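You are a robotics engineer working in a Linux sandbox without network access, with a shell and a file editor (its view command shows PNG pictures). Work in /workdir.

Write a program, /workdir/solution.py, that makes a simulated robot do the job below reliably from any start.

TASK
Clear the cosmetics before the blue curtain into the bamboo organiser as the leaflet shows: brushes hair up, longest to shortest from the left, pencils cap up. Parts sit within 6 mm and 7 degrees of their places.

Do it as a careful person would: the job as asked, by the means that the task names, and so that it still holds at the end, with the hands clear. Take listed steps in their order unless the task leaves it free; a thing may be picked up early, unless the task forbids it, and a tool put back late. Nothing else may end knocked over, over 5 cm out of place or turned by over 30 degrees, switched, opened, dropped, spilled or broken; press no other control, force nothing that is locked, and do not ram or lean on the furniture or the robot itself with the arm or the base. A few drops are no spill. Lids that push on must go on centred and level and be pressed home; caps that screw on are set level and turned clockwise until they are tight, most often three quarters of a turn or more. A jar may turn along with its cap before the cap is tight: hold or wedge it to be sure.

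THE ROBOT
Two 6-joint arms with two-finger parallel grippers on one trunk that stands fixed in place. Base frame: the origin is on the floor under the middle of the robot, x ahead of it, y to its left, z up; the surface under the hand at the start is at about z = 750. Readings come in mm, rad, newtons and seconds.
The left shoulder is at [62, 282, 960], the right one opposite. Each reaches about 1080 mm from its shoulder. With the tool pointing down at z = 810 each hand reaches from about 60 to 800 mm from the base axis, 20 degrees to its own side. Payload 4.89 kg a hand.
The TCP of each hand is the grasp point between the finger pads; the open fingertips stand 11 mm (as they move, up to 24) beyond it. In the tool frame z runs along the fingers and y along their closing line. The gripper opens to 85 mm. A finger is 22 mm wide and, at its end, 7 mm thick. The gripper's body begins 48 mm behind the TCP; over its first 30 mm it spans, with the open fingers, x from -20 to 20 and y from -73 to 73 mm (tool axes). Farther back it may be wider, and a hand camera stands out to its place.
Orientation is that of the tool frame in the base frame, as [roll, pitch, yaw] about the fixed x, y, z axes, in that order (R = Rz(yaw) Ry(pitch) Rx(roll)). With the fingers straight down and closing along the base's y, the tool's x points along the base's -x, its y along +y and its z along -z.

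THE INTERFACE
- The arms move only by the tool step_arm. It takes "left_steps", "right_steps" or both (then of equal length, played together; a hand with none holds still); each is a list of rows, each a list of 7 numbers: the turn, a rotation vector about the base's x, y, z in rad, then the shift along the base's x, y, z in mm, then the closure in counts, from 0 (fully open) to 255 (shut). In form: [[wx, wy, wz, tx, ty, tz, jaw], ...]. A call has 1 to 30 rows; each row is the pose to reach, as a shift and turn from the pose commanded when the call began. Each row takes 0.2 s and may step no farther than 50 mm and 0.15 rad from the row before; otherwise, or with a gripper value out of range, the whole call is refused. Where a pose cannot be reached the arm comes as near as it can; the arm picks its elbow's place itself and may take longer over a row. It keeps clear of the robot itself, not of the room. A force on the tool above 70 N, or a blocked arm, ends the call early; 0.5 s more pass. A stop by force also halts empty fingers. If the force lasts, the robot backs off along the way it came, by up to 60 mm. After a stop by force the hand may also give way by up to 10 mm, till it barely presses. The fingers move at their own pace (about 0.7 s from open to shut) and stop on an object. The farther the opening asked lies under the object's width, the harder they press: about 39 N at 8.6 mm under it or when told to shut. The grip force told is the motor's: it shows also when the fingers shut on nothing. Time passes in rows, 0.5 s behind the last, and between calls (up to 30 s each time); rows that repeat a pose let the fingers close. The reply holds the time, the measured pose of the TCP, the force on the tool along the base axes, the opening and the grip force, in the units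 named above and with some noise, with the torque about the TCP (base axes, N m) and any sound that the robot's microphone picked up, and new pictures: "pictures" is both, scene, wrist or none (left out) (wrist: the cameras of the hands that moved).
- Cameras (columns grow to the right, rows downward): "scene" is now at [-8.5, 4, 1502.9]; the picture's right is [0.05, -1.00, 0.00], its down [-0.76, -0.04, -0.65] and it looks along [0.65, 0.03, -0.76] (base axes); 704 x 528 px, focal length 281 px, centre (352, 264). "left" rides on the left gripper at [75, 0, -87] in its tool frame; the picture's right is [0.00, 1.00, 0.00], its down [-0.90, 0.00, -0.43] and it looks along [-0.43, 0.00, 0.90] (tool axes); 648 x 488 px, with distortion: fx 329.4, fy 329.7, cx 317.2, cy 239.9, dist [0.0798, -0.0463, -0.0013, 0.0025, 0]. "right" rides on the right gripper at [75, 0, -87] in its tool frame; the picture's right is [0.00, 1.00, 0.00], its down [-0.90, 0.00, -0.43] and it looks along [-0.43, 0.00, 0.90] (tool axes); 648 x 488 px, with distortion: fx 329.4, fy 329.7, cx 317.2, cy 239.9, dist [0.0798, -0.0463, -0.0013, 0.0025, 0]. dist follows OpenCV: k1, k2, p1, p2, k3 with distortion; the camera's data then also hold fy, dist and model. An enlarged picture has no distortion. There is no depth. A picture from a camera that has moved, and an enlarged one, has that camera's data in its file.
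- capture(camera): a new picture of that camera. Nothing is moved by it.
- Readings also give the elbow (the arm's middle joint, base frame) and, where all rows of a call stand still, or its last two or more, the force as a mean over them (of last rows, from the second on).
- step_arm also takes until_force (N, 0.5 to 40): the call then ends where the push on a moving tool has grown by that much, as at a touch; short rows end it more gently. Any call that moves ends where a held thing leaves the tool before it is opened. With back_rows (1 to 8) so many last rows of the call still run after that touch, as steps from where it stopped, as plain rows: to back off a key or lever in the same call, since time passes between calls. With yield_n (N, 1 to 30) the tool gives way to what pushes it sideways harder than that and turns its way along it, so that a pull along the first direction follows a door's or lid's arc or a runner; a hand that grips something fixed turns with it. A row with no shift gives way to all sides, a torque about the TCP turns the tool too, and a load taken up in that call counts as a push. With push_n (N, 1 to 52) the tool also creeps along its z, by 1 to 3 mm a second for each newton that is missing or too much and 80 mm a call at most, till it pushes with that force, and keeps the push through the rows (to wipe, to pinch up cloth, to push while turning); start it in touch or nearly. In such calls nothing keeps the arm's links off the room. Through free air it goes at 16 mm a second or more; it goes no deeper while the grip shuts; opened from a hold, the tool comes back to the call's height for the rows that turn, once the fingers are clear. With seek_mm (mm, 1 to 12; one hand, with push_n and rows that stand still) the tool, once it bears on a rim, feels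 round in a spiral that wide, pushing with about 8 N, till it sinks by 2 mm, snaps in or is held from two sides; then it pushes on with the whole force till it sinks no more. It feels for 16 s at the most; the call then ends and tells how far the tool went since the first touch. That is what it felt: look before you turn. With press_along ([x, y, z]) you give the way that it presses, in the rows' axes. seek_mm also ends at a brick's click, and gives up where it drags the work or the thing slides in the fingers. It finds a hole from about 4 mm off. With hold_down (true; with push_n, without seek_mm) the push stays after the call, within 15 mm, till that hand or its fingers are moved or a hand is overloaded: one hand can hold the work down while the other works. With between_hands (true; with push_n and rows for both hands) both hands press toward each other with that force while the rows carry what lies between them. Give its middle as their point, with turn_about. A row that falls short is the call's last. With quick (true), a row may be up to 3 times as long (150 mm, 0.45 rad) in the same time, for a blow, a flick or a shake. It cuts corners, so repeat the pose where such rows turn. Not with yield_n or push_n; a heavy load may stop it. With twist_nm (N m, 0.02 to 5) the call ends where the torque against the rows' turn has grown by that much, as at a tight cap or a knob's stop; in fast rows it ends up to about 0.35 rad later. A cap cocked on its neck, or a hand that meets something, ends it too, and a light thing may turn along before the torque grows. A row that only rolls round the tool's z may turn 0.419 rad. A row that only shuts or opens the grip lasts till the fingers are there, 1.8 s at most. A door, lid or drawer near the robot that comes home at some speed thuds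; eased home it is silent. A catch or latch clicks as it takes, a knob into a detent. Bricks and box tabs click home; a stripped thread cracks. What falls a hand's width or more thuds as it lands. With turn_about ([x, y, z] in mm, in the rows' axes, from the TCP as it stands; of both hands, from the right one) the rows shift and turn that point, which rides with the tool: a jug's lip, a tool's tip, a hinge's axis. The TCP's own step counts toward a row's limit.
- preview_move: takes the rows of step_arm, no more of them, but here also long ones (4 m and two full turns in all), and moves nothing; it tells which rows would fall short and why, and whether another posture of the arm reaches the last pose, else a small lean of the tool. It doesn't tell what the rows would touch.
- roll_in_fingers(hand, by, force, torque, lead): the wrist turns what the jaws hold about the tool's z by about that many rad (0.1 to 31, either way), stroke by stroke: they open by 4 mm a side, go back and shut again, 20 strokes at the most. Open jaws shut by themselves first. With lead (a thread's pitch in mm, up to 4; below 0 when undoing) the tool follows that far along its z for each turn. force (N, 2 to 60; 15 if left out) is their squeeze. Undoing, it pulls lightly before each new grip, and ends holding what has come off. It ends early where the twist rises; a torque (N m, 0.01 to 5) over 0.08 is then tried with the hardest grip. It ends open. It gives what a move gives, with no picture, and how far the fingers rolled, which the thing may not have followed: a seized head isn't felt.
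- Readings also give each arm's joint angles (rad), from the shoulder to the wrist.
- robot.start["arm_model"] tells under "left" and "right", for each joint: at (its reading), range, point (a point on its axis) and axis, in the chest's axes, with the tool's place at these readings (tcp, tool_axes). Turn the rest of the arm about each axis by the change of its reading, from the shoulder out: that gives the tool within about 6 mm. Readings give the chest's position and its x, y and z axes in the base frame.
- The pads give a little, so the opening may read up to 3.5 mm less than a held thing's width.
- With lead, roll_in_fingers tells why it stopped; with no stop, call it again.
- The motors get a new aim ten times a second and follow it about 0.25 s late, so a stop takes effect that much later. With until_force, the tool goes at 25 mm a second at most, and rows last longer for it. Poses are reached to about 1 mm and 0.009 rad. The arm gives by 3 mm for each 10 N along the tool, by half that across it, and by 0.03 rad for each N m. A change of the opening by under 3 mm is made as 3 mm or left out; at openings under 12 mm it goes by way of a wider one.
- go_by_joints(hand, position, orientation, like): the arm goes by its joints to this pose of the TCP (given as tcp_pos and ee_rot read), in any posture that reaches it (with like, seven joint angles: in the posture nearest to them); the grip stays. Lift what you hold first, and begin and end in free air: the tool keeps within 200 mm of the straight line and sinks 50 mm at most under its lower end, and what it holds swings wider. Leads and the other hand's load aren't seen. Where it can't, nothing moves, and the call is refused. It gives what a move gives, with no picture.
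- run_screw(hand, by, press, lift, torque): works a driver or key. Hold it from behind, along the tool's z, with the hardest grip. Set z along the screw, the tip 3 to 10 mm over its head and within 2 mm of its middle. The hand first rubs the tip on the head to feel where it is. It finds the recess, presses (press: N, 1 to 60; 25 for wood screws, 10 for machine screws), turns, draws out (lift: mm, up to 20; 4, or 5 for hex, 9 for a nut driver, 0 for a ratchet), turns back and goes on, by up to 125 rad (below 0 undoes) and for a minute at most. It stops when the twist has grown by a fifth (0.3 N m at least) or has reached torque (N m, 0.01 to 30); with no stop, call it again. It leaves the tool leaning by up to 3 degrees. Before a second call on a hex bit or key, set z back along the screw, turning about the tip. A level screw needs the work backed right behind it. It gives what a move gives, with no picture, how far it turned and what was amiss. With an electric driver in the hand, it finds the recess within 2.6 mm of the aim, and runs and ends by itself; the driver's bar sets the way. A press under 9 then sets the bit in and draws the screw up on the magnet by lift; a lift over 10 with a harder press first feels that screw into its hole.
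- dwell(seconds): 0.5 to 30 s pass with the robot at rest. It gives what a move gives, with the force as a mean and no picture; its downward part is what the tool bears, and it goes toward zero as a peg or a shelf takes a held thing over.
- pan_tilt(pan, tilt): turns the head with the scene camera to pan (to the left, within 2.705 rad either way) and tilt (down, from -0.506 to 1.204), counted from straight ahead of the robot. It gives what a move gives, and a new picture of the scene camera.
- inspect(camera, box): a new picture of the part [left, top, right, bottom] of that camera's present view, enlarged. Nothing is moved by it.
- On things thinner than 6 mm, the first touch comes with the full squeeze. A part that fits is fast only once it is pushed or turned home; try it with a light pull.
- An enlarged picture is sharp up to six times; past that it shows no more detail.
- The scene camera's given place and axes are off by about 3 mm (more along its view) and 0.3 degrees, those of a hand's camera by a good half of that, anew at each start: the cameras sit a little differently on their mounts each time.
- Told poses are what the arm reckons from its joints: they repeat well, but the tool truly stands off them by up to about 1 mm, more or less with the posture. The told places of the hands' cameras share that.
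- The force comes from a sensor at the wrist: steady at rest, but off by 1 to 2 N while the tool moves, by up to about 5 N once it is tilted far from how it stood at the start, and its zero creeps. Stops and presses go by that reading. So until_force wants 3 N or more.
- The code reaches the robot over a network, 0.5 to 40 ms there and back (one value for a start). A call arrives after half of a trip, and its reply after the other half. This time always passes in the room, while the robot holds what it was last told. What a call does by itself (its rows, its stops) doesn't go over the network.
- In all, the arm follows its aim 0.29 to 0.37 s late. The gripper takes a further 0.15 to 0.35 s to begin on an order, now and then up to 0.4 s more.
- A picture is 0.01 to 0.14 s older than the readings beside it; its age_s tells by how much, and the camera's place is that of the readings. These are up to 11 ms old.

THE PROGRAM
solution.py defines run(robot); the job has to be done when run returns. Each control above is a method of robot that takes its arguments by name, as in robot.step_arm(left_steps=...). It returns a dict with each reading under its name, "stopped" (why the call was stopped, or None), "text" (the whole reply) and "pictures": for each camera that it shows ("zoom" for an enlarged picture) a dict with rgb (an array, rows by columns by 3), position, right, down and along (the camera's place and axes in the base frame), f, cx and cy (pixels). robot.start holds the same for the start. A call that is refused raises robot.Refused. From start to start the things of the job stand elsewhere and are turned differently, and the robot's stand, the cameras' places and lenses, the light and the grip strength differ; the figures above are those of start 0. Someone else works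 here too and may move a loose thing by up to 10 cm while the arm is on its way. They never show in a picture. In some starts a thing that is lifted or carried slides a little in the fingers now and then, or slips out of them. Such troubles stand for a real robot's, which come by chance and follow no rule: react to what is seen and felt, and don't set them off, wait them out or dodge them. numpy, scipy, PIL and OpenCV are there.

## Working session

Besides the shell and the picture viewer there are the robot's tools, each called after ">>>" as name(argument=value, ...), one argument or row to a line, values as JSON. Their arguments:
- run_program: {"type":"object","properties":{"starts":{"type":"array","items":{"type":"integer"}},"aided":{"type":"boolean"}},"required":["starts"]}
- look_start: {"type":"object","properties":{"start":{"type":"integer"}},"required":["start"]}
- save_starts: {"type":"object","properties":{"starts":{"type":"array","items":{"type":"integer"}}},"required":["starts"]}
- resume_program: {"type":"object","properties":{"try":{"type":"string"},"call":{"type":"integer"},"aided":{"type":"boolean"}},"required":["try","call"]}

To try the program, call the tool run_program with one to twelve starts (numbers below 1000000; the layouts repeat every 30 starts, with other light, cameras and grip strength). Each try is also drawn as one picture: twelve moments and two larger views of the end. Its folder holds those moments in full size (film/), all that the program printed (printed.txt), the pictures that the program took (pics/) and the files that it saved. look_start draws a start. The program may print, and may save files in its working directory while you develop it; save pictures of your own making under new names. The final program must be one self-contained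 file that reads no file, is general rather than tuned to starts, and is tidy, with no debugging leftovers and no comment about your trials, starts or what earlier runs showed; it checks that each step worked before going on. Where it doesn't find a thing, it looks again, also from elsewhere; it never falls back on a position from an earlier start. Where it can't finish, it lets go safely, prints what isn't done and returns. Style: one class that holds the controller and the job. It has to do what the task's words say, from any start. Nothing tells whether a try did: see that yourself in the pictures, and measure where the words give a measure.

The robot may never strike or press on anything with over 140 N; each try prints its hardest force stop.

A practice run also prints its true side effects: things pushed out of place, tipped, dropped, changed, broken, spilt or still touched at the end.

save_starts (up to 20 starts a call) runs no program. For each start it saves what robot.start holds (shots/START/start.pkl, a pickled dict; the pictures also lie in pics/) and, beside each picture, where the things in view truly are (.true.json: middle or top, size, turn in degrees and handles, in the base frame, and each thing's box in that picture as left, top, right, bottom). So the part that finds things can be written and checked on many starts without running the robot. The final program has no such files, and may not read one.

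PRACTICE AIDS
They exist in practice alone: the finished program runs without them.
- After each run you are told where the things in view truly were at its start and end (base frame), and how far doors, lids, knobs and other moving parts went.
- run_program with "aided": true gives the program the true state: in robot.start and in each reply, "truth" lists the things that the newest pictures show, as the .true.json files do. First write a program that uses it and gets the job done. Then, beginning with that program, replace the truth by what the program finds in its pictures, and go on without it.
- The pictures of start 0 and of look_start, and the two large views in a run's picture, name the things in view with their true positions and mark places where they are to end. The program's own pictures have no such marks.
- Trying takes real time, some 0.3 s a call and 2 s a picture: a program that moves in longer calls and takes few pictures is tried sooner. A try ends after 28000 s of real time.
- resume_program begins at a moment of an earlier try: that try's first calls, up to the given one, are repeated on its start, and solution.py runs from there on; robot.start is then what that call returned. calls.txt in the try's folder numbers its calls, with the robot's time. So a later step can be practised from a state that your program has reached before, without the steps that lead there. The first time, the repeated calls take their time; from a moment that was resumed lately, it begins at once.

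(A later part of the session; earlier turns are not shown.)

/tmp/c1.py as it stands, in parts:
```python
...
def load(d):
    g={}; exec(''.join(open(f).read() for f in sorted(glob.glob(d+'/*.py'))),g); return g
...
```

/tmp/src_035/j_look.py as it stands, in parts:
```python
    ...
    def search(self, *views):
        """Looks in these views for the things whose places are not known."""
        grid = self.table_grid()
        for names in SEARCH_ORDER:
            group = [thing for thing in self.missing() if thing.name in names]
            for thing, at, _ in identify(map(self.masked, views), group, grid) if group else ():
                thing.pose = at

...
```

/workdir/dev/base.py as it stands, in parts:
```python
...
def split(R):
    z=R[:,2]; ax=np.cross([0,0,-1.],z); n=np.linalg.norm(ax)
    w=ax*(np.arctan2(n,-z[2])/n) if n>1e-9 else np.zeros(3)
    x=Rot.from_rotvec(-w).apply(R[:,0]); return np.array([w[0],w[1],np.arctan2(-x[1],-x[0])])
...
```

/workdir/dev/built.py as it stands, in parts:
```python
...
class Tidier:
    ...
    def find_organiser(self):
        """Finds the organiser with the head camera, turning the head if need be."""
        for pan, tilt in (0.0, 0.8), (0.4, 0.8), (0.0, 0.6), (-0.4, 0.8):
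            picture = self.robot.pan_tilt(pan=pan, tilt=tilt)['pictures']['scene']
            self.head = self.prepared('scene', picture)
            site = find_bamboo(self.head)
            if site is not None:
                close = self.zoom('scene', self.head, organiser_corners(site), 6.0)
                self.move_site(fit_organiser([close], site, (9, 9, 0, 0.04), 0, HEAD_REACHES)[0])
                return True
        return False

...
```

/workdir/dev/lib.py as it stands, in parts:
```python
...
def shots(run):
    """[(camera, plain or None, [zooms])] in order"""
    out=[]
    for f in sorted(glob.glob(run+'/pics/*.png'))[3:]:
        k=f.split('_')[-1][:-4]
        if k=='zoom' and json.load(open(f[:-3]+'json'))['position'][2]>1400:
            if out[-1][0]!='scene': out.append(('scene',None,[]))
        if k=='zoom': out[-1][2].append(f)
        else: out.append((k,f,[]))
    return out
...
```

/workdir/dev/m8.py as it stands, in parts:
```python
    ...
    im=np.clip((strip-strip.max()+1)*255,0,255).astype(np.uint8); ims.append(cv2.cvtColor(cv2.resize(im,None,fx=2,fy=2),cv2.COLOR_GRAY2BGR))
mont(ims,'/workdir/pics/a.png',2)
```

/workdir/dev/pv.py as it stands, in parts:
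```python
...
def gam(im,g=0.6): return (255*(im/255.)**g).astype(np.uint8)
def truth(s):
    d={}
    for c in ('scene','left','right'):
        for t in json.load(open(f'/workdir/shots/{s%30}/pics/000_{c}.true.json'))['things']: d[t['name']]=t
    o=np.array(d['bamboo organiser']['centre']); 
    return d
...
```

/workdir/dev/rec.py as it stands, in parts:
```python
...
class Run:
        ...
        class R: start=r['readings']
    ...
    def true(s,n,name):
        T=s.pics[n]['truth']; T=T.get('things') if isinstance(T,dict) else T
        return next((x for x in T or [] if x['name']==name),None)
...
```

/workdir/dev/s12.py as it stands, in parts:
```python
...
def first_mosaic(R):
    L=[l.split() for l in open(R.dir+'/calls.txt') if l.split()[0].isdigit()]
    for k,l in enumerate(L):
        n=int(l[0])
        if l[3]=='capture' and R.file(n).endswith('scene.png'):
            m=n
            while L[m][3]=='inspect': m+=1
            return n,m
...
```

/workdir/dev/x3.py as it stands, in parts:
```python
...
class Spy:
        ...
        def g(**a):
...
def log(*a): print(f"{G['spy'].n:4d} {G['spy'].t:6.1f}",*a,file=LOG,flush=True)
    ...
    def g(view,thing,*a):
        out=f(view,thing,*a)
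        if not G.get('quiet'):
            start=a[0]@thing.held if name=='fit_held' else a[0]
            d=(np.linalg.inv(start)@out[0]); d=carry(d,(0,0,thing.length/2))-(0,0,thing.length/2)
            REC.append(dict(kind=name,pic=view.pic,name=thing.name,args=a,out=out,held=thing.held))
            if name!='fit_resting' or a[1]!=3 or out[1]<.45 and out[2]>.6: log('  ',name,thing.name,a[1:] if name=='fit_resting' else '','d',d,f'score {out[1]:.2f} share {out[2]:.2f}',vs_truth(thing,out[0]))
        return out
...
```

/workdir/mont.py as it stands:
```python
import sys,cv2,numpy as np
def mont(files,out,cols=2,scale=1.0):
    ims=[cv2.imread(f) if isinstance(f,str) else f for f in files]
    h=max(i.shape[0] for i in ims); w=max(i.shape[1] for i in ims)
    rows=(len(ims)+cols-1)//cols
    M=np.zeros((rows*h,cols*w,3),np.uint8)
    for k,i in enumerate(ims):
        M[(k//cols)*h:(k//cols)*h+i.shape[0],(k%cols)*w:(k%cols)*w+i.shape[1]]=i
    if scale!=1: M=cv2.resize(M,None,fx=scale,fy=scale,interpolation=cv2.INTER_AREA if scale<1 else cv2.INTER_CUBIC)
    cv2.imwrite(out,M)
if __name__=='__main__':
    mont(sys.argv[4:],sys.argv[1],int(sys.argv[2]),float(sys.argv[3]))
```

>>> run_program(
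  starts=[251],
  aided=true,
)

```text
start 251: the program ran to its end; ended at 1184 s after 615 calls; force stops 0; side effects: none; picture: runs/036_start251/film.png
truly, at the start (base frame, mm): bamboo organiser middle [612.0, 315.0, 783.0], turned -90.0 degrees; face cream jar middle [768.0, -124.0, 770.0], turned -79.0 degrees; cleansing balm jar middle [759.0, -197.0, 767.0], turned -99.0 degrees; face powder jar middle [560.0, -452.0, 769.0], turned 148.0 degrees; foundation bottle middle [742.0, -68.0, 777.0], turned -84.0 degrees; toner bottle middle [690.0, -459.0, 827.0], turned 169.0 degrees; lotion pump bottle middle [781.0, -389.0, 822.0], turned -90.0 degrees; lip balm middle [615.0, -14.0, 757.0], turned 179.0 degrees; eyeliner pen middle [571.0, -157.0, 754.0], turned -59.0 degrees; eyebrow pencil middle [682.0, 112.0, 755.0], turned 58.0 degrees; lip liner middle [594.0, -55.0, 754.0], turned 180.0 degrees; powder brush middle [656.0, -154.0, 757.0], turned 119.0 degrees; eyeliner brush middle [654.0, 33.0, 753.0], turned -37.0 degrees; eyebrow brush middle [699.0, -31.0, 756.0], turned -85.0 degrees; blush brush middle [711.0, -309.0, 757.0], turned 158.0 degrees; lip brush middle [594.0, -325.0, 753.0], turned 130.0 degrees
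truly, at the end (base frame, mm): bamboo organiser middle [612.0, 315.0, 783.0], turned -90.0 degrees; face cream jar middle [562.0, 436.0, 776.0], turned -69.0 degrees; cleansing balm jar middle [562.0, 345.0, 773.0], turned -61.0 degrees; face powder jar middle [562.0, 258.0, 775.0], turned -131.0 degrees; foundation bottle middle [561.0, 183.0, 783.0], turned -90.0 degrees; toner bottle middle [665.0, 449.0, 833.0], turned -136.0 degrees; lotion pump bottle middle [665.0, 378.0, 828.0], turned -87.0 degrees; lip balm middle [638.0, 309.0, 792.0], turned 180.0 degrees; eyeliner pen middle [639.0, 261.0, 806.0], turned 180.0 degrees; powder brush middle [694.0, 321.0, 847.0], turned -180.0 degrees; eyeliner brush middle [692.0, 288.0, 842.0], turned -170.0 degrees; eyebrow brush middle [691.0, 257.0, 841.0], turned 180.0 degrees; blush brush middle [690.0, 226.0, 837.0], turned -150.0 degrees; lip brush middle [692.0, 194.0, 831.0], turned -150.0 degrees; eyeshadow brush middle [691.0, 164.0, 821.0], turned -170.0 degrees; toner cap middle [665.0, 449.0, 909.0], turned -136.0 degrees
All is in the organiser.
t 1184 calls 615 swung lotion pump bottle@488
```

```bash
cd /workdir/dev; export OMP_NUM_THREADS=1; cat > m10.py <<'EOF'
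from rec import *
import re
tot=0; slipruns=0
for d in sorted(glob.glob('/workdir/runs/02[2-9]_*')+glob.glob('/workdir/runs/03[16]_*')):
    try: R=Run(d)
    except Exception: continue
    tot+=1; o=np.array(truth(int(R.dir.split('start')[1])%30)['bamboo organiser']['centre'][:2])
    L=open(d+'/log.txt').read().split('\n'); any_=False
    for i,l in enumerate(L):
        if 'held thing left' in l:
            any_=True; n=int(l.split()[0]); g=[x for x in L[:i] if 'GRASP' in x and 'True' in x or 'LIFT_OUT' in x][-1]; name=re.search(r'(?:GRASP|LIFT_OUT) (.*?) True',g).group(1); ng=int(g.split()[0])
            p=np.array([float(a) for a in re.findall(r'\[([^\]]+)\]',l)[0].split()])
            x0=[R.true(k,name) for k in R.pics if k<ng and R.true(k,name)]
            x=next((R.true(k,name) for k in R.pics if k>n and R.true(k,name)),None)
            print(d[-12:],name[:14].ljust(14),'call+%d'%(n-ng),re.search(r'row \d+',l).group(0),'from',x0 and x0[-1]['centre'][:2]-o,'tcp',(p-[*o,750]).round(),'land',x and (x['centre'][:2]-o,x['yaw'],x['tilt']))
    slipruns+=any_
print(tot,slipruns)
EOF
python3 m10.py | sed 's/array//g' | cut -c1-150
```

```text
022_start125 eyebrow pencil call+1 row 5 from [ -28. -320.] tcp [ -62. -259.   59.] land (([ -29., -257.]), -89.0, 90)
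022_start125 eyebrow pencil call+1 row 9 from [ -29. -257.] tcp [ -56. -209.   93.] land (([ -46., -237.]), 112.0, 90)
022_start133 eyebrow pencil call+1 row 5 from [ -28. -319.] tcp [ -62. -262.   58.] land (([ -33., -243.]), -85.0, 90)
022_start133 lip liner      call+1 row 7 from [ -59. -379.] tcp [  10. -289.   67.] land (([ -22., -320.]), 109.0, 90)
023_start122 powder brush   call+15 row 4 from [ -50. -343.] tcp [ 60.   9. 137.] land (([86.,  6.]), 180.0, 9)
023_start125 powder brush   call+15 row 4 from [ -69. -321.] tcp [ 60.   7. 137.] land (([87.,  6.]), 180.0, 9)
025_start151 lip brush      call+1 row 4 from [ -18. -620.] tcp [ -43. -569.   46.] land (([ -22., -615.]), -117.0, 89)
025_start154 face cream jar call+1 row 6 from [ 133. -435.] tcp [ 111. -436.   97.] land (([ 129., -437.]), -64.0, 0)
025_start154 foundation bot call+1 row 6 from [ 130. -382.] tcp [ 109. -362.   78.] land (([ -35., -319.]), -89.0, 0)
025_start156 lip balm       call+1 row 5 from [ -60. -246.] tcp [ -28. -165.   86.] land (([ -66., -218.]), 119.0, 90)
025_start158 lip liner      call+1 row 6 from [   9. -375.] tcp [  30. -304.   62.] land (([   0., -338.]), 103.0, 90)
028_start192 eyebrow pencil call+1 row 6 from [ -29. -321.] tcp [ -63. -247.   64.] land (([ -30., -278.]), -86.0, 90)
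028_start194 lip brush      call+1 row 5 from [  25. -635.] tcp [ -17. -562.   48.] land (([ -12., -650.]), -119.0, 89)
028_start201 lip brush      call+1 row 10 from [  27. -642.] tcp [   1. -473.   55.] land (([  50., -440.]), -117.0, 89)
028_start201 eyebrow pencil call+1 row 7 from [  51. -319.] tcp [  24. -329.  142.] land (([ -36., -303.]), 151.0, 90)
028_start201 lip liner      call+1 row 6 from [ -62. -376.] tcp [  27. -320.   68.] land (([ -20., -362.]), 94.0, 90)
029_start239 eyebrow pencil call+1 row 9 from [ -26. -320.] tcp [ -59. -228.   82.] land (([ -43., -184.]), -77.0, 90)
029_start239 lip liner      call+1 row 8 from [   9. -375.] tcp [  30. -279.   71.] land (([  -3., -310.]), 105.0, 90)
031_start239 face powder ja call+1 row 5 from [ -35. -727.] tcp [ -41. -706.   78.] land (([ -32., -729.]), -100.0, 0)
69 13
```

```bash
cd /workdir/dev; cat > m11.py <<'EOF'
from lib import *
d=sys.argv[1]; a,b=int(sys.argv[2]),int(sys.argv[3])
calls=[(int(l.split()[0]),l.split()[1]) for l in open(d+'/calls.txt') if l.split()[0].isdigit() and l.split()[3] in ('capture','inspect','pan_tilt')]
files=sorted(glob.glob(d+'/pics/*.png'),key=lambda f:int(os.path.basename(f).split('_')[0]))[3:]
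ims=[cv2.putText(cv2.resize(gam(load(f)['rgb'],.7)[:,:,::-1].copy(),(324,244)),f'{n} {t}',(4,16),0,.55,(0,255,255)) for (n,t),f in zip(calls,files) if a<=n<=b]
print(len(ims)); mont(ims[:36],'/workdir/pics/a.png',6)
EOF
python3 m11.py /workdir/runs/035_start251 310 400
```

```text
25
```

View /workdir/pics/a.png

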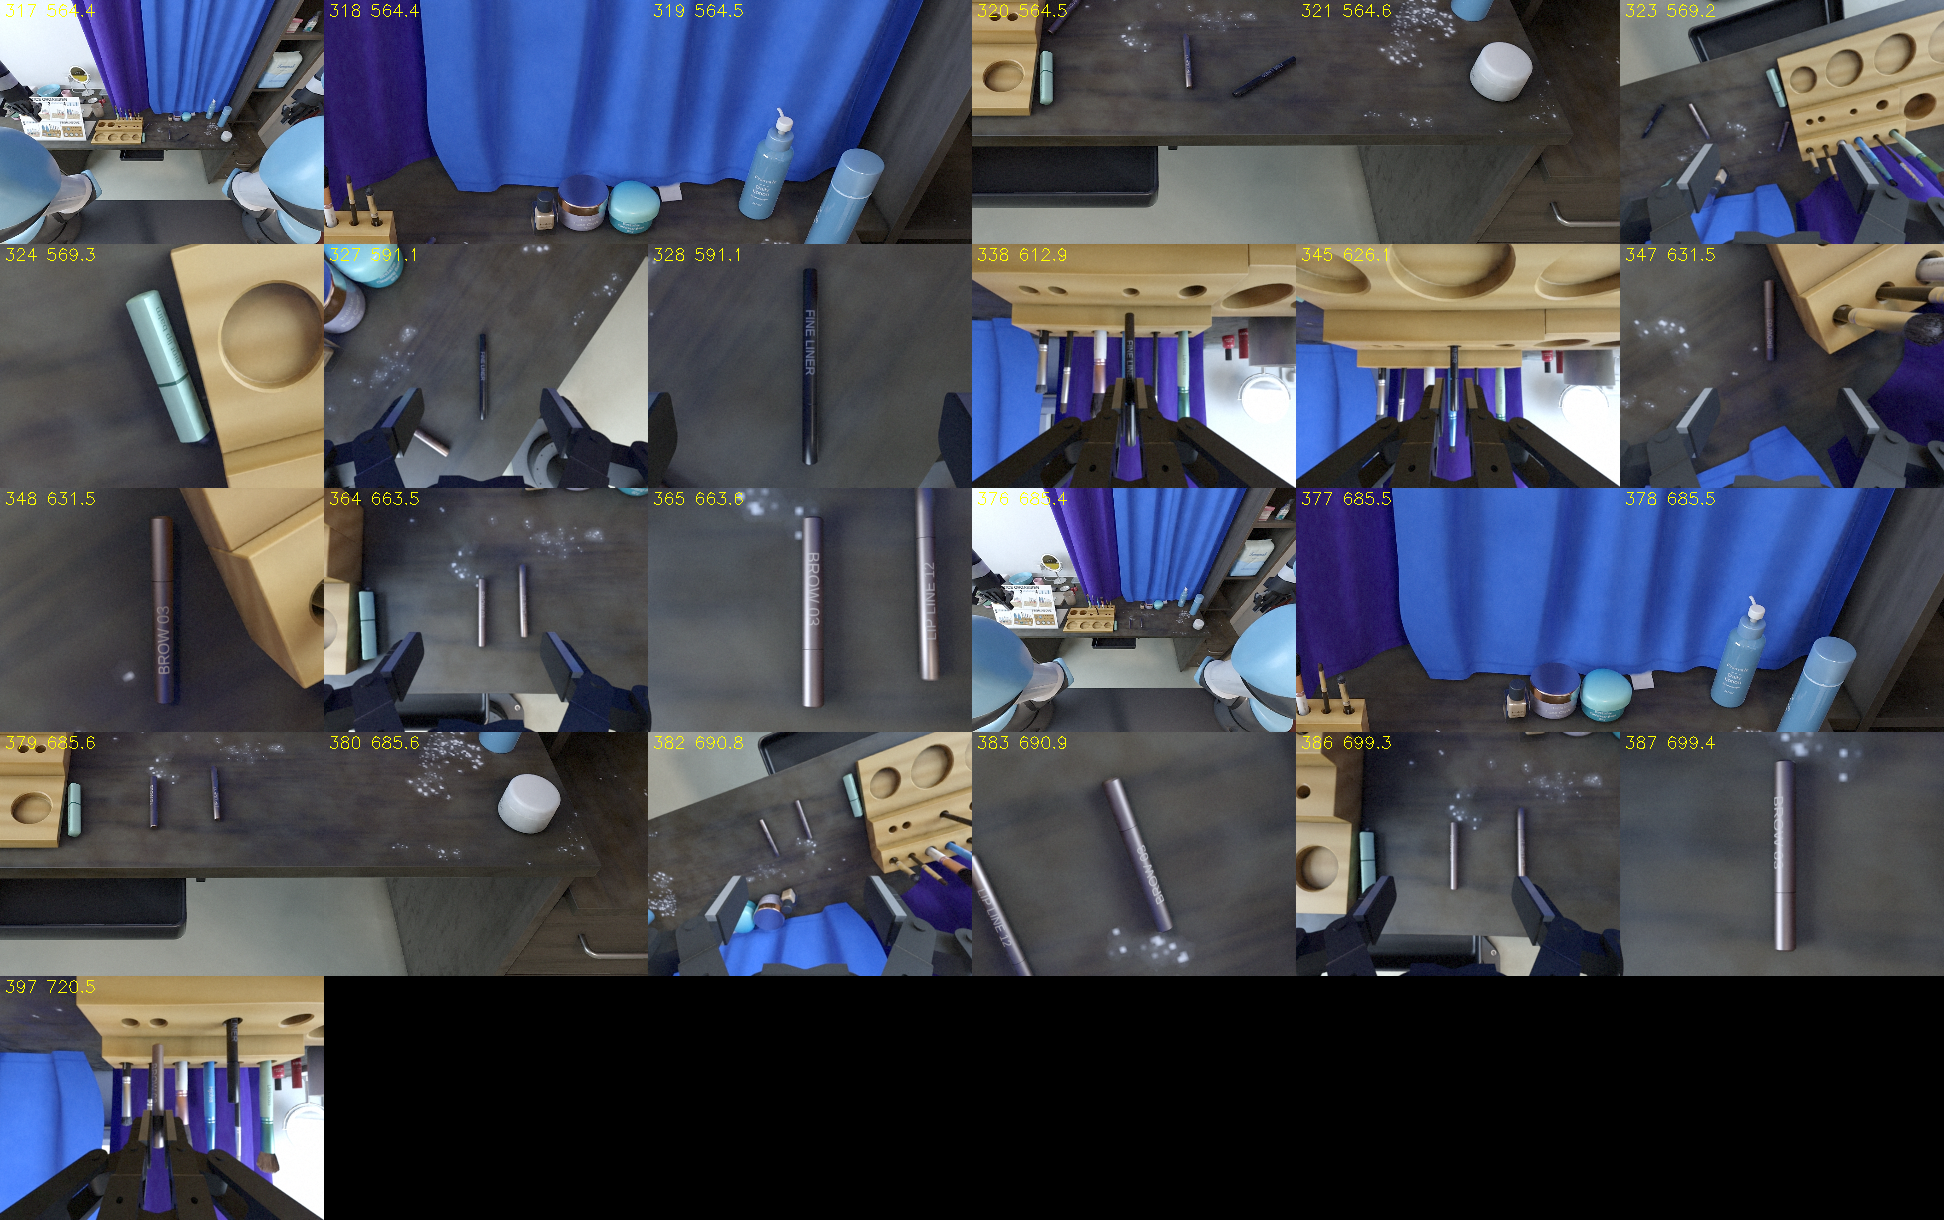

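```bash
cd /workdir; ls; ls src dev; diff -r src /tmp/src_035 && echo same; wc -l src/*.py
```

```text
__pycache__
dev
log.txt
mont.py
pics
runs
shots
solution.py
src
start0
tab.py
dev:
b1.py
b2.py
b3.py
b4.py
b5.py
b6.py
b7.py
base.py
bench.py
black.pkl
build.sh
built.py
cal.pkl
ctx.sh
e1.py
e2.py
e3.py
e4.py
h1.py
h10.py
h11.py
h2.py
h3.py
h4.py
h5.py
h6.py
h7.py
h8.py
h9.py
k1.py
k2.py
k3.py
k4.py
k5.py
k6.py
l1.py
l2.py
l3.py
l4.py
lab.pkl
lib.py
looks.pkl
m1.py
m10.py
m11.py
m2.py
m3.py
m4.py
m5.py
m6.py
m7.py
m8.py
m9.py
n1.py
n2.py
n3.py
n4.py
n5.py
o1.py
o2.py
p1.py
p2.py
p3.py
pre.pkl
pv.py
q1.py
q2.py
q3.py
q5.py
q6.py
q7.py
r1.py
r2.py
rec.py
routes
s1.py
s10.py
s11.py
s12.py
s13.py
s14.py
s15.py
s16.py
s2.py
s3.py
s4.py
s5.py
s6.py
s7.py
s8.py
s9.py
seq.py
sub.py
t1.py
t10.py
t11.py
t2.py
t3.py
t4.py
t5.py
t6.py
t7.py
t8.py
t9.py
tune.py
v1.py
x1.py
x2.py
x3.py
x4.py
x5.py
x6.py
x8.py

src:
a_tables.py
b_geom.py
ca_see.py
cb_organiser.py
d_body.py
e_plan.py
g_class.py
h_planner.py
i_move.py
j_look.py
k_handle.py
same
   160 src/a_tables.py
    88 src/b_geom.py
   486 src/ca_see.py
   101 src/cb_organiser.py
   239 src/d_body.py
    69 src/e_plan.py
    46 src/g_class.py
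   217 src/h_planner.py
    92 src/i_move.py
   263 src/j_look.py
   280 src/k_handle.py
  2041 total
```

```bash
cd /workdir; cat src/a_tables.py src/d_body.py src/e_plan.py
```

```text
"""Sorts the cosmetics into the bamboo organiser.

The head camera finds the things, the hand cameras measure them before each grip. The left hand
sets everything into its hole; what it cannot take directly is first laid out in front of it.
Lengths are in mm, angles in rad. A pose is a 4 x 4 matrix; a thing's own z runs from its foot
to its top (hair, cap or lid).
"""
import itertools
from collections import Counter, namedtuple
from types import SimpleNamespace

import cv2
import numpy as np
from scipy.optimize import least_squares
from scipy.sparse import coo_matrix, csgraph
from scipy.spatial import cKDTree
from scipy.spatial.transform import Rotation

TABLE = 750.0
FLOOR = 756.0  # bottom of the organiser's holes
EDGE = -128.0  # x of the table's front edge, from the organiser's middle
UP = np.array([0.0, 0.0, 1.0])
SIDES = ('left', 'right')
OTHER = {'left': 'right', 'right': 'left'}
PARKED = {'left': (400, 540, 1120), 'right': (400, -560, 1100)}
CRUISE = 1000.0  # an empty hand travels above everything that may stand on the table
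OPEN_AIR = (480.0, 0.0)  # routes give way toward here, off the curtain and the shelf
LIKELY = 0.33  # least quality of a find
PRESENT = 0.36  # least outline score of a thing that is where it was expected
SNUG = 2.0  # slack under which a grip is taken only for want of a better one
GOOD_GRIP = 2.5  # merit at which a search for something better ends

# The organiser's steps: two corners, from its middle, and the height of the top.
TIERS = (((-100, -170), (2, 170), 768), ((2, -170), (52, 24), 796),
         ((2, 24), (100, 170), 790), ((52, -170), (100, 24), 816))

# How far from the organiser's edges the head's picture is searched, in one round after the other.
HEAD_REACHES = (12, 8, 6, 4, 3, 2)

# Where the hands stand to measure the organiser: place from its middle, yaw and tilt.
LEFT_STANDS = (((-10, -50, 990), 1.1, 0.0), ((-20, 0, 990), 0.0, 0.0),
               ((-35, -60, 920), 0.0, 0.7), ((-20, 20, 990), -1.1, 0.0))
RIGHT_STANDS = (((0, -210, 1000), 1.5, 0.45), ((-110, -190, 1000), 0.8, 0.45))

# Where the left hand stands to see what is in the organiser.
CHECK_STANDS = (((-40, -80, 960), 0.0, 0.75), ((-40, 70, 960), 0.3, 0.75),
                ((-10, -120, 1010), 0.6, 0.4))

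# Where it stands, from the foot of a brush, to see from the side how that leans.
LEAN_STANDS = (((-45, -100, 220), 1.0, 0.5), ((-45, 100, 220), -1.0, 0.5))

# Corners of the room above the table that the head camera searches, from the organiser's middle.
TABLE_SPAN = ((-128, -170, 750), (200, -170, 800), (-128, -830, 750), (190, -830, 920))

# Points on the table over which the hands search, from the organiser's middle.
STATIONS = ((60, -290, 750), (90, -510, 750), (70, -730, 750))

# Where to try in turn, from the middle of a hole, if a thing meets the rim.
NUDGES = ((0, 0, 0), (2, 0, 0), (-2, 0, 0), (0, 2, 0), (0, -2, 0))

# The things in the leaflet's order.
#   parts    its shape from the foot up: (upper end, lower radius, upper radius, tint)
#   looks    the same for what a camera makes out of it, where that differs
#   square   whether its section is square; lobes: the depth of a three-lobed lid's waves
#   hole     x and y from the organiser's middle, the height of the rim, and the radius
#   rest     the height of its axis at foot and top when it lies; without this, it stands
#   grip     the stretch of its length that may be held
#   seam     where a pencil's cap begins; ferrule: where a black brush's bright band begins
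#   nozzle   the reach and the height of a pump's nozzle
#   turns    how many equal turns about its axis fit the leaflet, where the leaflet shows one
#   slant    the shift and turn from upright in which it is let go, so that it settles best
#   lean     how far a brush that is slack in its hole may lean before it is set in anew
THINGS = {
    'powder brush': dict(
        parts=[(89, 2.8, 6.6, 'mint'), (120.5, 6.6, 6.1, 'mint'), (158.5, 5.8, 5.8, 'teal'),
               (184, 8.5, 10.0, 'tan')],
        hole=(77, 4, 816, 7.8), rest=(2.8, 11.4), grip=(90, 140),
        slant=((2.6, 1.1, 0), (-0.008, 0.019, 0)), lean=0.044),
    'eyeliner brush': dict(
        parts=[(90, 1.3, 2.8, 'black'), (131, 2.8, 2.7, 'black'), (162.5, 2.7, 1.9, 'metal'),
               (173, 1.9, 1.5, None)],
        hole=(77, -27, 816, 4.6), rest=(1.5, 3.8), grip=(78, 135), ferrule=131,
        slant=((0.6, 0, 0), (0, 0.02, 0)), lean=0.075),
    'eyebrow brush': dict(
        parts=[(119.5, 5.7, 5.7, 'blue'), (159.5, 5.2, 3.2, 'blue'), (169, 3.0, 3.0, None)],
        hole=(77, -58, 816, 7.2), rest=(5.6, 5.6), grip=(78, 112)),
    'blush brush': dict(
        parts=[(90, 6.4, 7.1, 'white'), (127, 6.7, 7.5, 'plum'), (162, 9.5, 10.5, 'black')],
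        hole=(77, -89, 816, 8.5), rest=(6.3, 7.7), grip=(78, 112)),
    'lip brush': dict(
        parts=[(71, 1.7, 3.5, 'black'), (100.5, 3.5, 3.3, 'black'), (139.5, 3.3, 3.3, 'metal'),
               (151, 3.0, 2.5, None)],
        hole=(77, -120, 816, 5.3), rest=(3.0, 3.8), grip=(76, 122), ferrule=100.5,
        slant=((0.5, 0, 0), (0, 0.02, 0))),
    'eyeshadow brush': dict(
        parts=[(58, 2.2, 4.8, 'black'), (76.5, 4.8, 4.4, 'black'), (120.5, 4.7, 4.7, 'metal'),
               (131, 4.5, 4.0, None)],
        hole=(77, -151, 816, 6.5), rest=(4.8, 4.8), grip=(76, 104), ferrule=76.5,
        slant=((0.2, 0, 0), (0, 0.017, 0))),
    'lip balm': dict(
        parts=[(44, 6.9, 6.9, 'mint'), (77, 6.9, 6.9, 'mint')], square=True,
        hole=(26, -5, 796, 9.4), rest=(7.0, 7.0), grip=(56, 64), seam=44, turns=4),
    'eyeliner pen': dict(
        parts=[(104, 4.2, 4.2, 'black')],
        hole=(26, -55, 796, 5.8), rest=(4.2, 4.2), grip=(56, 84), seam=73),
    'eyebrow pencil': dict(
        parts=[(82, 4.7, 4.7, 'plum')],
        hole=(26, -115, 796, 6.5), rest=(4.7, 4.7), grip=(56, 68), seam=57.5),
    'lip liner': dict(
        parts=[(89, 4.2, 4.2, 'metal')],
        hole=(26, -138, 796, 6.5), rest=(4.2, 4.2), grip=(56, 72), seam=62.5),
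    'toner bottle': dict(
        parts=[(130, 24.7, 24.7, 'sky'), (171, 25.3, 25.3, 'sky')],
        hole=(52, 134, 790, 26.2), grip=(96, 116)),
    'lotion pump bottle': dict(
        parts=[(114, 25.0, 25.0, 'sky'), (119, 25.0, 22.5, 'sky'), (124.5, 22.5, 17.0, 'sky'),
               (143, 17.0, 17.0, 'sky'), (154, 4.5, 4.5, None), (165, 10.0, 10.0, 'white')],
        hole=(52, 64, 790, 26.6), grip=(88, 104), nozzle=(36, 159.3), turns=1,
        slant=((0, 0, 0), (0, 0, -0.022))),
    'face cream jar': dict(
        parts=[(31, 35.0, 35.0, 'lilac'), (49, 36.3, 36.3, None)],
        hole=(-50, 122, 768, 36.5), grip=(40, 44)),
    'cleansing balm jar': dict(
        parts=[(28, 30.7, 30.7, 'teal'), (42, 37.0, 36.9, 'aqua'), (47, 36.9, 33.5, 'aqua'),
               (53, 33.5, 16.0, 'aqua')], lobes=0.037,
        hole=(-50, 30, 768, 33.5), grip=(36, 40)),
    'face powder jar': dict(
        parts=[(46.5, 30.6, 30.6, 'white')],
        hole=(-50, -56.5, 768, 32.5), grip=(37, 41)),
    'foundation bottle': dict(
        parts=[(43, 17.0, 17.0, None), (64, 11.3, 11.3, None)], square=True,
        looks=[(10.5, 0.1, 0.1, None), (35.5, 12.4, 12.4, 'tan'), (42, 12.4, 11.3, 'tan'),
               (64, 11.3, 11.3, None)],
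        hole=(-50, -132.5, 768, 25.0), grip=(42, 46), turns=1),
}

# Colours as ranges of (brightness, red, blue, purple), in log units against the bare table.
# Black is told by its contrast with what lies around it.
ANY = (-9, 9)
TINTS = {
    'metal': ((0.45, 9), (-0.25, 9), (-0.12, 9), (-0.05, 9)),
    'plum': ((-0.4, 0.85), (-0.1, 9), (-0.05, 9), (0.13, 9)),
    'white': ((0.85, 9), (-0.12, 0.06), (-0.1, 0.1), ANY),
    'lilac': ((0.5, 9), (-0.1, 0.06), (0.06, 0.25), ANY),
    'tan': ((0.0, 9), (0.02, 9), (-9, -0.11), ANY),
    'mint': ((0.75, 9), (-0.32, -0.17), (-0.16, 0.01), ANY),
    'teal': ((0.0, 1.2), (-9, -0.33), (-0.2, 0.18), ANY),
    'aqua': ((0.5, 9), (-9, -0.36), (-0.1, 0.3), ANY),
    'sky': ((0.55, 9), (-0.52, -0.26), (0.12, 0.3), ANY),
    'blue': ((0.0, 9), (-9, -0.6), (0.28, 9), ANY),
}

# The order of searching: plain things first, so that they can be masked; look-alikes together.
SEARCH_ORDER = (
    ('toner bottle', 'lotion pump bottle'),
    ('face cream jar', 'cleansing balm jar', 'face powder jar', 'foundation bottle'),
    ('powder brush', 'eyebrow brush', 'blush brush', 'lip balm'),
    ('eyeliner brush', 'lip brush', 'eyeshadow brush', 'eyebrow pencil', 'lip liner'),
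    ('eyeliner pen',),
)


# ---------------------------------------------------------------- the robot's body and the room

def fingertip(gap):
    """How far the fingertips stand beyond the TCP."""
    return np.interp(gap, (20, 35, 50, 70, 85), (24.2, 23.3, 21.0, 16.3, 10.8))


def fill(low, high, radius):
    """Balls (x, y, z, radius) that stand in for a box."""
    rows = []
    for a, b in zip(low, high):
        inset = min(0.85 * radius, (b - a) / 2)
        count = int((b - a - 2 * inset) / radius / 1.5 + 1.9)
        rows.append(np.linspace(a + inset, b - inset, count))
    return np.array([(*centre, radius) for centre in itertools.product(*rows)])


def hand_balls(gap):
    """The gripper at this opening, in the tool frame."""
    g, tip = gap / 2, fingertip(gap)
    finger = np.concatenate([
        fill((-11, g, tip - 6), (11, g + 7, tip), 2.6),
        fill((-11, g, tip - 37), (11, g + 13, tip - 5), 5),
        fill((-14, g, tip - 58), (14, g + 30, tip - 37), 9),
        fill((-20, 8, -85), (20, g / 3 + 45, tip - 54), 12),
        fill((-14, 35, -100), (14, g / 8 + 66, -50), 13)])
    return np.concatenate([
        finger, finger * (1, -1, 1, 1), fill((-20, -20, -85), (20, 20, -48), 13),
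        [(0, 0, z, 39) for z in (-112, -135, -160)], fill((62, -18, -114), (99, 18, -80), 10),
        fill((35, -15, -140), (80, 15, -105), 14), fill((-55, -18, -118), (-34, 18, -81), 10)])


def hand_solids(tool, gap):
    """The room that the fingers and the gripper's body take up."""
    return [solid(tool, (-14, -gap / 2 - 14, -20), (14, gap / 2 + 14, 25)),
            solid(tool, (-20, -75, -90), (20, 75, -25)),
            solid(tool, (-55, -45, -300), (99, 45, -80))]


def shoulder(side):
    return np.array([60.0, 420.0 if side == 'left' else -420.0, 960.0])


def arm_balls(side, tools):
    """The wrist and forearm for each tool pose, and whether the arm reaches it with ease."""
    sign, root = 1 if side == 'left' else -1, shoulder(side)
    x, z = tools[:, :3, 0], tools[:, :3, 2]
    wrist = tools[:, :3, 3] - 242 * z
    flat = wrist[:, :2] - root[:2]
    far = np.maximum(np.linalg.norm(flat, axis=1), 128)
    azimuth = np.arctan2(flat[:, 1], flat[:, 0]) + sign * np.arcsin(127 / far)
    out = np.column_stack([np.cos(azimuth), np.sin(azimuth), 0 * azimuth])
    across = np.cross(UP, out)
    link = unit(np.cross(z, across))
    knee = wrist - 100 * link
    ahead, high = ((knee - root) * out).sum(1), knee[:, 2] - root[2]
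    span = np.hypot(ahead, high)
    bend = np.arccos(np.clip((span ** 2 + 425 ** 2 - 392 ** 2) / (850 * span), -1, 1))
    lift = (np.arctan2(high, ahead) + bend)[:, None]
    elbow = root + 425 * (np.cos(lift) * out + np.sin(lift) * UP)
    fore = root + ahead[:, None] * out + high[:, None] * UP
    swing = sign * (z * across).sum(1)
    easy = ((ahead > 195) & (span < 805) & (sign * azimuth > -1.08)
            & (swing > -0.93) & (swing < 0.8) & ((x * link).sum(1) < np.cos(0.3)))
    centres = [wrist + 60 * z, wrist + 25 * z, wrist - 18 * z, wrist - 50 * link, knee - 18 * link,
               knee + 60 * sign * across]
    centres += [fore + share * (elbow - fore) for share in np.arange(0, 1, 0.12)]
    radii = [48] * 5 + [56, 76, 62] + [52] * 7
    return np.dstack([np.stack(centres, 1), np.tile(radii, (len(tools), 1))]), easy


def thing_balls(thing):
    """A thing's shape in its own frame."""
    balls, low = [], 0.0
    for part in thing.parts:
        high, radius = part[0], max(part[1:3])
        size = min(radius, 9.0, (high - low) / 2)
        ring = np.zeros((1, 2))
        if radius > size:
            ring = section(thing, radius)[::4 if radius > 15 else 6] / radius
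        for s in np.linspace(low + size, high - size, int((high - low) / size / 1.5) + 1):
            here = max(radius_at(thing, s), 1.0)
            balls += [(*(point * (here - min(size, here))), s, min(size, here)) for point in ring]
        low = high
    if thing.nozzle:
        balls += [(x, 0, thing.nozzle[1], 5) for x in np.arange(thing.nozzle[0] - 3, 10, -7)]
    return np.array(balls)


def solid(at, low, high, corner=0.0, margin=0.0):
    """A box in a frame, its upright edges rounded, that is to be kept clear by a margin."""
    half = np.subtract(high, low) / 2
    centre = at @ pose(np.add(high, low) / 2)
    return SimpleNamespace(centre=centre[:3, 3], axes=centre[:3, :3], half=half, corner=corner,
                           margin=margin, reach=np.abs(centre[:3, :3]) @ half + margin)


def thing_solids(thing, at, margin=1.0):
    solids, low = [], 0.0
    for part in thing.parts:
        high, r_low, r_high = part[:3]
        cuts = np.linspace(0, 1, 2 + (int(abs(r_high - r_low) / 1.3) if thing.lies else 0))
        for a, b in zip(cuts, cuts[1:]):
            r = max(r_low + (r_high - r_low) * a, r_low + (r_high - r_low) * b)
            corner = 2.5 if thing.square and r_low == thing.parts[0][1] else r
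            bottom, top = low + (high - low) * a, low + (high - low) * b
            solids.append(solid(at, (-r, -r, bottom), (r, r, top), corner, margin))
        low = high
    if thing.nozzle:
        reach, high = thing.nozzle
        solids.append(solid(at, (0, -4, high - 7), (reach, 4, high + 5), 0, margin))
    return solids


def organiser_solids(at):
    return [solid(at, (*low, TABLE), (*high, top), 0, 1.5) for low, high, top in TIERS]


def room_solids(at, leeway):
    """Table, curtains, shelf and the leaflet's stand, around where the organiser was found."""
    easel = at @ pose((-62, 0, TABLE), (0, 0.523, 0))
    return [solid(at, (-400, -1200, 500), (600, 800, TABLE)),
            solid(at, (215 + leeway, -1200, 500), (600, 800, 2000)),
            solid(at, (197 + leeway, -305, 500), (600, -235, 2000)),
            solid(at, (107, -100, 500), (283, 76, 2000), 88),
            solid(at, (140, 40, 500), (600, 800, 2000), 0, 4),
            solid(at, (105, -1200, 500), (600, -874, 2000), 0, 4),
            solid(easel, (0, 180, -50), (200, 600, 305), 0, 4)]


def slack(balls, solids, enough=20.0):
    """For each set of balls, its least distance from the solids beyond their margins."""
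    flat = balls.reshape(-1, 4)
    least = np.full(len(flat), enough)
    low = (flat[:, :3] - flat[:, 3:]).T.copy() - enough
    high = (flat[:, :3] + flat[:, 3:]).T.copy() + enough
    box_low, box_high = low.min(1), high.max(1)
    for s in solids:
        s_low, s_high = s.centre - s.reach, s.centre + s.reach
        if (s_high < box_low).any() or (s_low > box_high).any():
            continue
        close = np.flatnonzero((low[2] < s_high[2]) & (high[0] > s_low[0]) & (low[0] < s_high[0])
                               & (high[1] > s_low[1]) & (low[1] < s_high[1]))
        local = np.abs((flat[close, :3] - s.centre) @ s.axes) - s.half
        plan = local[:, :2] + s.corner
        side = np.hypot(*np.maximum(plan, 0).T) + np.minimum(plan.max(1), 0) - s.corner
        distance = (np.hypot(np.maximum(side, 0), np.maximum(local[:, 2], 0))
                    + np.minimum(np.maximum(side, local[:, 2]), 0))
        least[close] = np.minimum(least[close], distance - flat[close, 3] - s.margin)
    return least.reshape(balls.shape[:2]).min(1)


def placed_balls(poses, balls):
    centres = carry(poses, balls[:, :3])
    return np.dstack([centres, np.broadcast_to(balls[:, 3], centres.shape[:2])])


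def clearance(side, tools, gap, solids, load=None, lifts=(0,), enough=20.0):
    """The slack of hand, load and arm at each tool pose and these heights above it."""
    tools = np.reshape(tools, (-1, 4, 4))
    poses = np.concatenate([shifted(tools, lift * UP) for lift in lifts])
    arm, easy = arm_balls(side, poses)
    easy = easy.reshape(len(lifts), -1).all(0)
    result = np.full(len(tools), -99.0)
    if easy.any():
        keep = np.tile(easy, len(lifts))
        hand = hand_balls(gap) if load is None else np.concatenate([hand_balls(gap), load])
        balls = np.concatenate([placed_balls(poses[keep], hand), arm[keep]], 1)
        result[easy] = slack(balls, solids, enough).reshape(len(lifts), -1).min(0)
    return result


def to_state(tool):
    """A tool pose as x, y, z, yaw, tilt and roll; near the tool's usual poses these are smooth."""
    angles = Rotation.from_matrix(tool[:3, :3] * (-1, 1, -1)).as_euler('ZYX')
    return np.r_[tool[:3, 3], angles * (1, -1, 1)]


def to_tools(states):
    tools = np.tile(np.eye(4), (len(states), 1, 1))
    turns = Rotation.from_euler('ZYX', states[:, 3:] * (1, -1, 1))
    tools[:, :3, :3] = turns.as_matrix() * (-1, 1, -1)
    tools[:, :3, 3] = states[:, :3]
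    return tools


def overhead(side, state, height):
    """A state at another height, drawn in toward the shoulder as far as the arm needs."""
    states = np.tile(state, (8, 1))
    states[:, :2] += 20 * np.arange(8)[:, None] * unit(shoulder(side)[:2] - state[:2])
    states[:, 2] = height
    return states[arm_balls(side, to_tools(states))[1].argmax()]


def crossings(side, ends, tilts):
    """Yields chains of states between two ends: straight, drawn back, and eased to these tilts."""
    tilts = [np.pi] + [tilt for tilt in tilts if tilt < max(abs(end[4]) for end in ends)]
    for tilt, back, share in itertools.product(tilts, (0, 35, 75), (0.5, 0, 1)):
        eased = np.array(ends)
        eased[:, :2] += back * unit(OPEN_AIR - eased[:, :2])
        eased[:, 4] = eased[:, 4].clip(-tilt, tilt)
        first, last = (overhead(side, state, state[2]) for state in eased)
        via = np.r_[(first + last)[:3] / 2 - (back, 0, 0), (first + share * (last - first))[3:]]
        yield [ends[0], first, via, last, ends[1]]


def safest_way(ends, lifts, power, risk_of):
    """The chain of states along which the risk adds up least, between two ends lifted so far.

    Places on a lattice are searched. Height and turn change with this power of the way gone.
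    """
    low, high = np.sort(ends[:, :2], 0) + [[-100], [100]]
    lattice = itertools.product(*map(np.arange, low, high, (20, 20)), range(0, 151, 30))
    nodes = np.concatenate([np.column_stack([ends[:, :2], lifts]), list(lattice)])
    gone, left = (np.linalg.norm(nodes[:, :2] - end[:2], axis=1) + 1e-3 for end in ends)
    shares = np.r_[0, 1, (gone / (gone + left))[2:] ** power]
    states = ends[0] + shares[:, None] * (ends[1] - ends[0])
    states[:, :3] = nodes + states[:, 2:3] * UP
    risks = risk_of(to_tools(states)) + nodes[:, 2] / 30
    a, b = cKDTree(nodes * (1, 1, 2 / 3)).query_pairs(46, output_type='ndarray').T
    lengths = 1 + np.linalg.norm((states[a] - states[b]) * np.repeat((1, 100), 3), axis=1)
    graph = coo_matrix((lengths * (risks[a] + risks[b]), (a, b)), (len(nodes),) * 2)
    onward, chain = csgraph.dijkstra(graph, False, 1, return_predecessors=True)[1], [0]
    while chain[-1] != 1:
        chain.append(onward[chain[-1]])
    way = states[chain]
    way[1:-1] = (way[:-2] + 4 * way[1:-1] + way[2:]) / 6
    return way


def trace(states, step, turn):
    """Tool poses along a chain of states, no farther apart than step and turn."""
    steps = []
    for a, b in zip(states, states[1:]):
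        count = max(np.linalg.norm(b[:3] - a[:3]) / step, np.linalg.norm(b[3:] - a[3:]) / turn)
        steps.extend(np.linspace(a, b, int(np.ceil(count - 1e-6)) + 1)[1:])
    return to_tools(np.array(steps or states[-1:]))


# ---------------------------------------------------------------- grips

Move = namedtuple('Move', 'thing grip spot room merit')  # without a spot, it goes to the hole


def girth(thing):
    """The width between the pads where the thing is held."""
    return 2 * max(max(part[1:3]) for part in thing.parts[:-1 if 'brush' in thing.name else None])


def opening(thing, tight=False):
    spare = (6.5 if tight else 10.0) if girth(thing) < 20 else (9.0 if tight else 14.0)
    return float(np.clip(girth(thing) + spare, 13.0, 85.0))


def look_height(thing):
    """How far above its grip the hand stands for the last look at a thing."""
    return 100 if thing.tall else 70


def carry_height(thing):
    """How high a thing is carried: low, but a jar so that it would fall clear of the fingers."""
    return 20 if thing.lies or thing.length > 100 else 36


def drawn_back(thing, tools):
    """The tool poses at which the fingers are clear of a thing that they have let go of."""
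    return tools @ pose((0, 0, -35 - (girth(thing) / 2 if thing.length > 70 else 15)))


def grip_options(thing, at, to_stand):
    """Tool poses that hold a resting thing, and a cost for each.

    A lying thing that is to be stood up is taken with the fingers slanting toward its foot, so
    that they still slant downward once it is upright.
    """
    tools, costs = [], []
    low, high = thing.grip
    if thing.lies:
        way = heading(thing, at)
        if to_stand:
            best = low + 4
            choices = itertools.product(np.arange(low, high + 1, 4), [way],
                                        [(tilt, 0) for tilt in (-0.5, -0.36, -0.66, -0.83, -1.0)])
        else:
            best = 0.54 * thing.length
            span = (6, thing.length - 6) if thing.seam else (0.26 * thing.length, high + 6)
            leans = [(0, 0), (-0.3, 0), (0.3, 0)]
            if thing.rest[0] > 4:  # a thin handle would spring out of these grips
                leans += [(-0.15, 0), (0.15, 0)]
                leans += itertools.product((0, -0.15, 0.15), (-0.12, 0.12))
            choices = itertools.product(np.linspace(*span, 13), (way, way + np.pi), leans)
        for s, yaw, (tilt, roll) in choices:
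            point = carry(at, (0, 0, s))
            corner = 11 * abs(np.sin(tilt)) + 15 * abs(roll)  # the fingertips' lowest point
            depth = min(16, (point[2] - TABLE - 0.7 - corner) / np.cos(tilt))
            tools.append(tool_pose(point, yaw, tilt) @ pose(turn=(roll, 0, 0))
                         @ pose((0, 0, depth - fingertip(girth(thing)))))
            costs.append(0.06 * abs(s - best) + 5 * abs(tilt + 0.5 * to_stand) + 20 * abs(roll))
    else:
        way = heading(thing, at) if thing.square else 0.0
        yaws = way + np.arange(0, 2 * np.pi, np.pi / (2 if thing.square else 18))
        tilts = (1.05, 1.25) if thing.tall else (0, 0.25, 0.5, 0.75, -0.25, 0.95, -0.5)
        for s, yaw, tilt in itertools.product((low, high), yaws, tilts):
            tools.append(tool_pose(carry(at, (0, 0, s)), yaw, tilt) @ pose((0, 0, -6 * thing.tall)))
            costs.append(0.05 * (s - low) + 3 * abs(tilt - tilts[0]) + 0.6 * abs(wrap(yaw)))
    return np.array(tools), np.array(costs)
```

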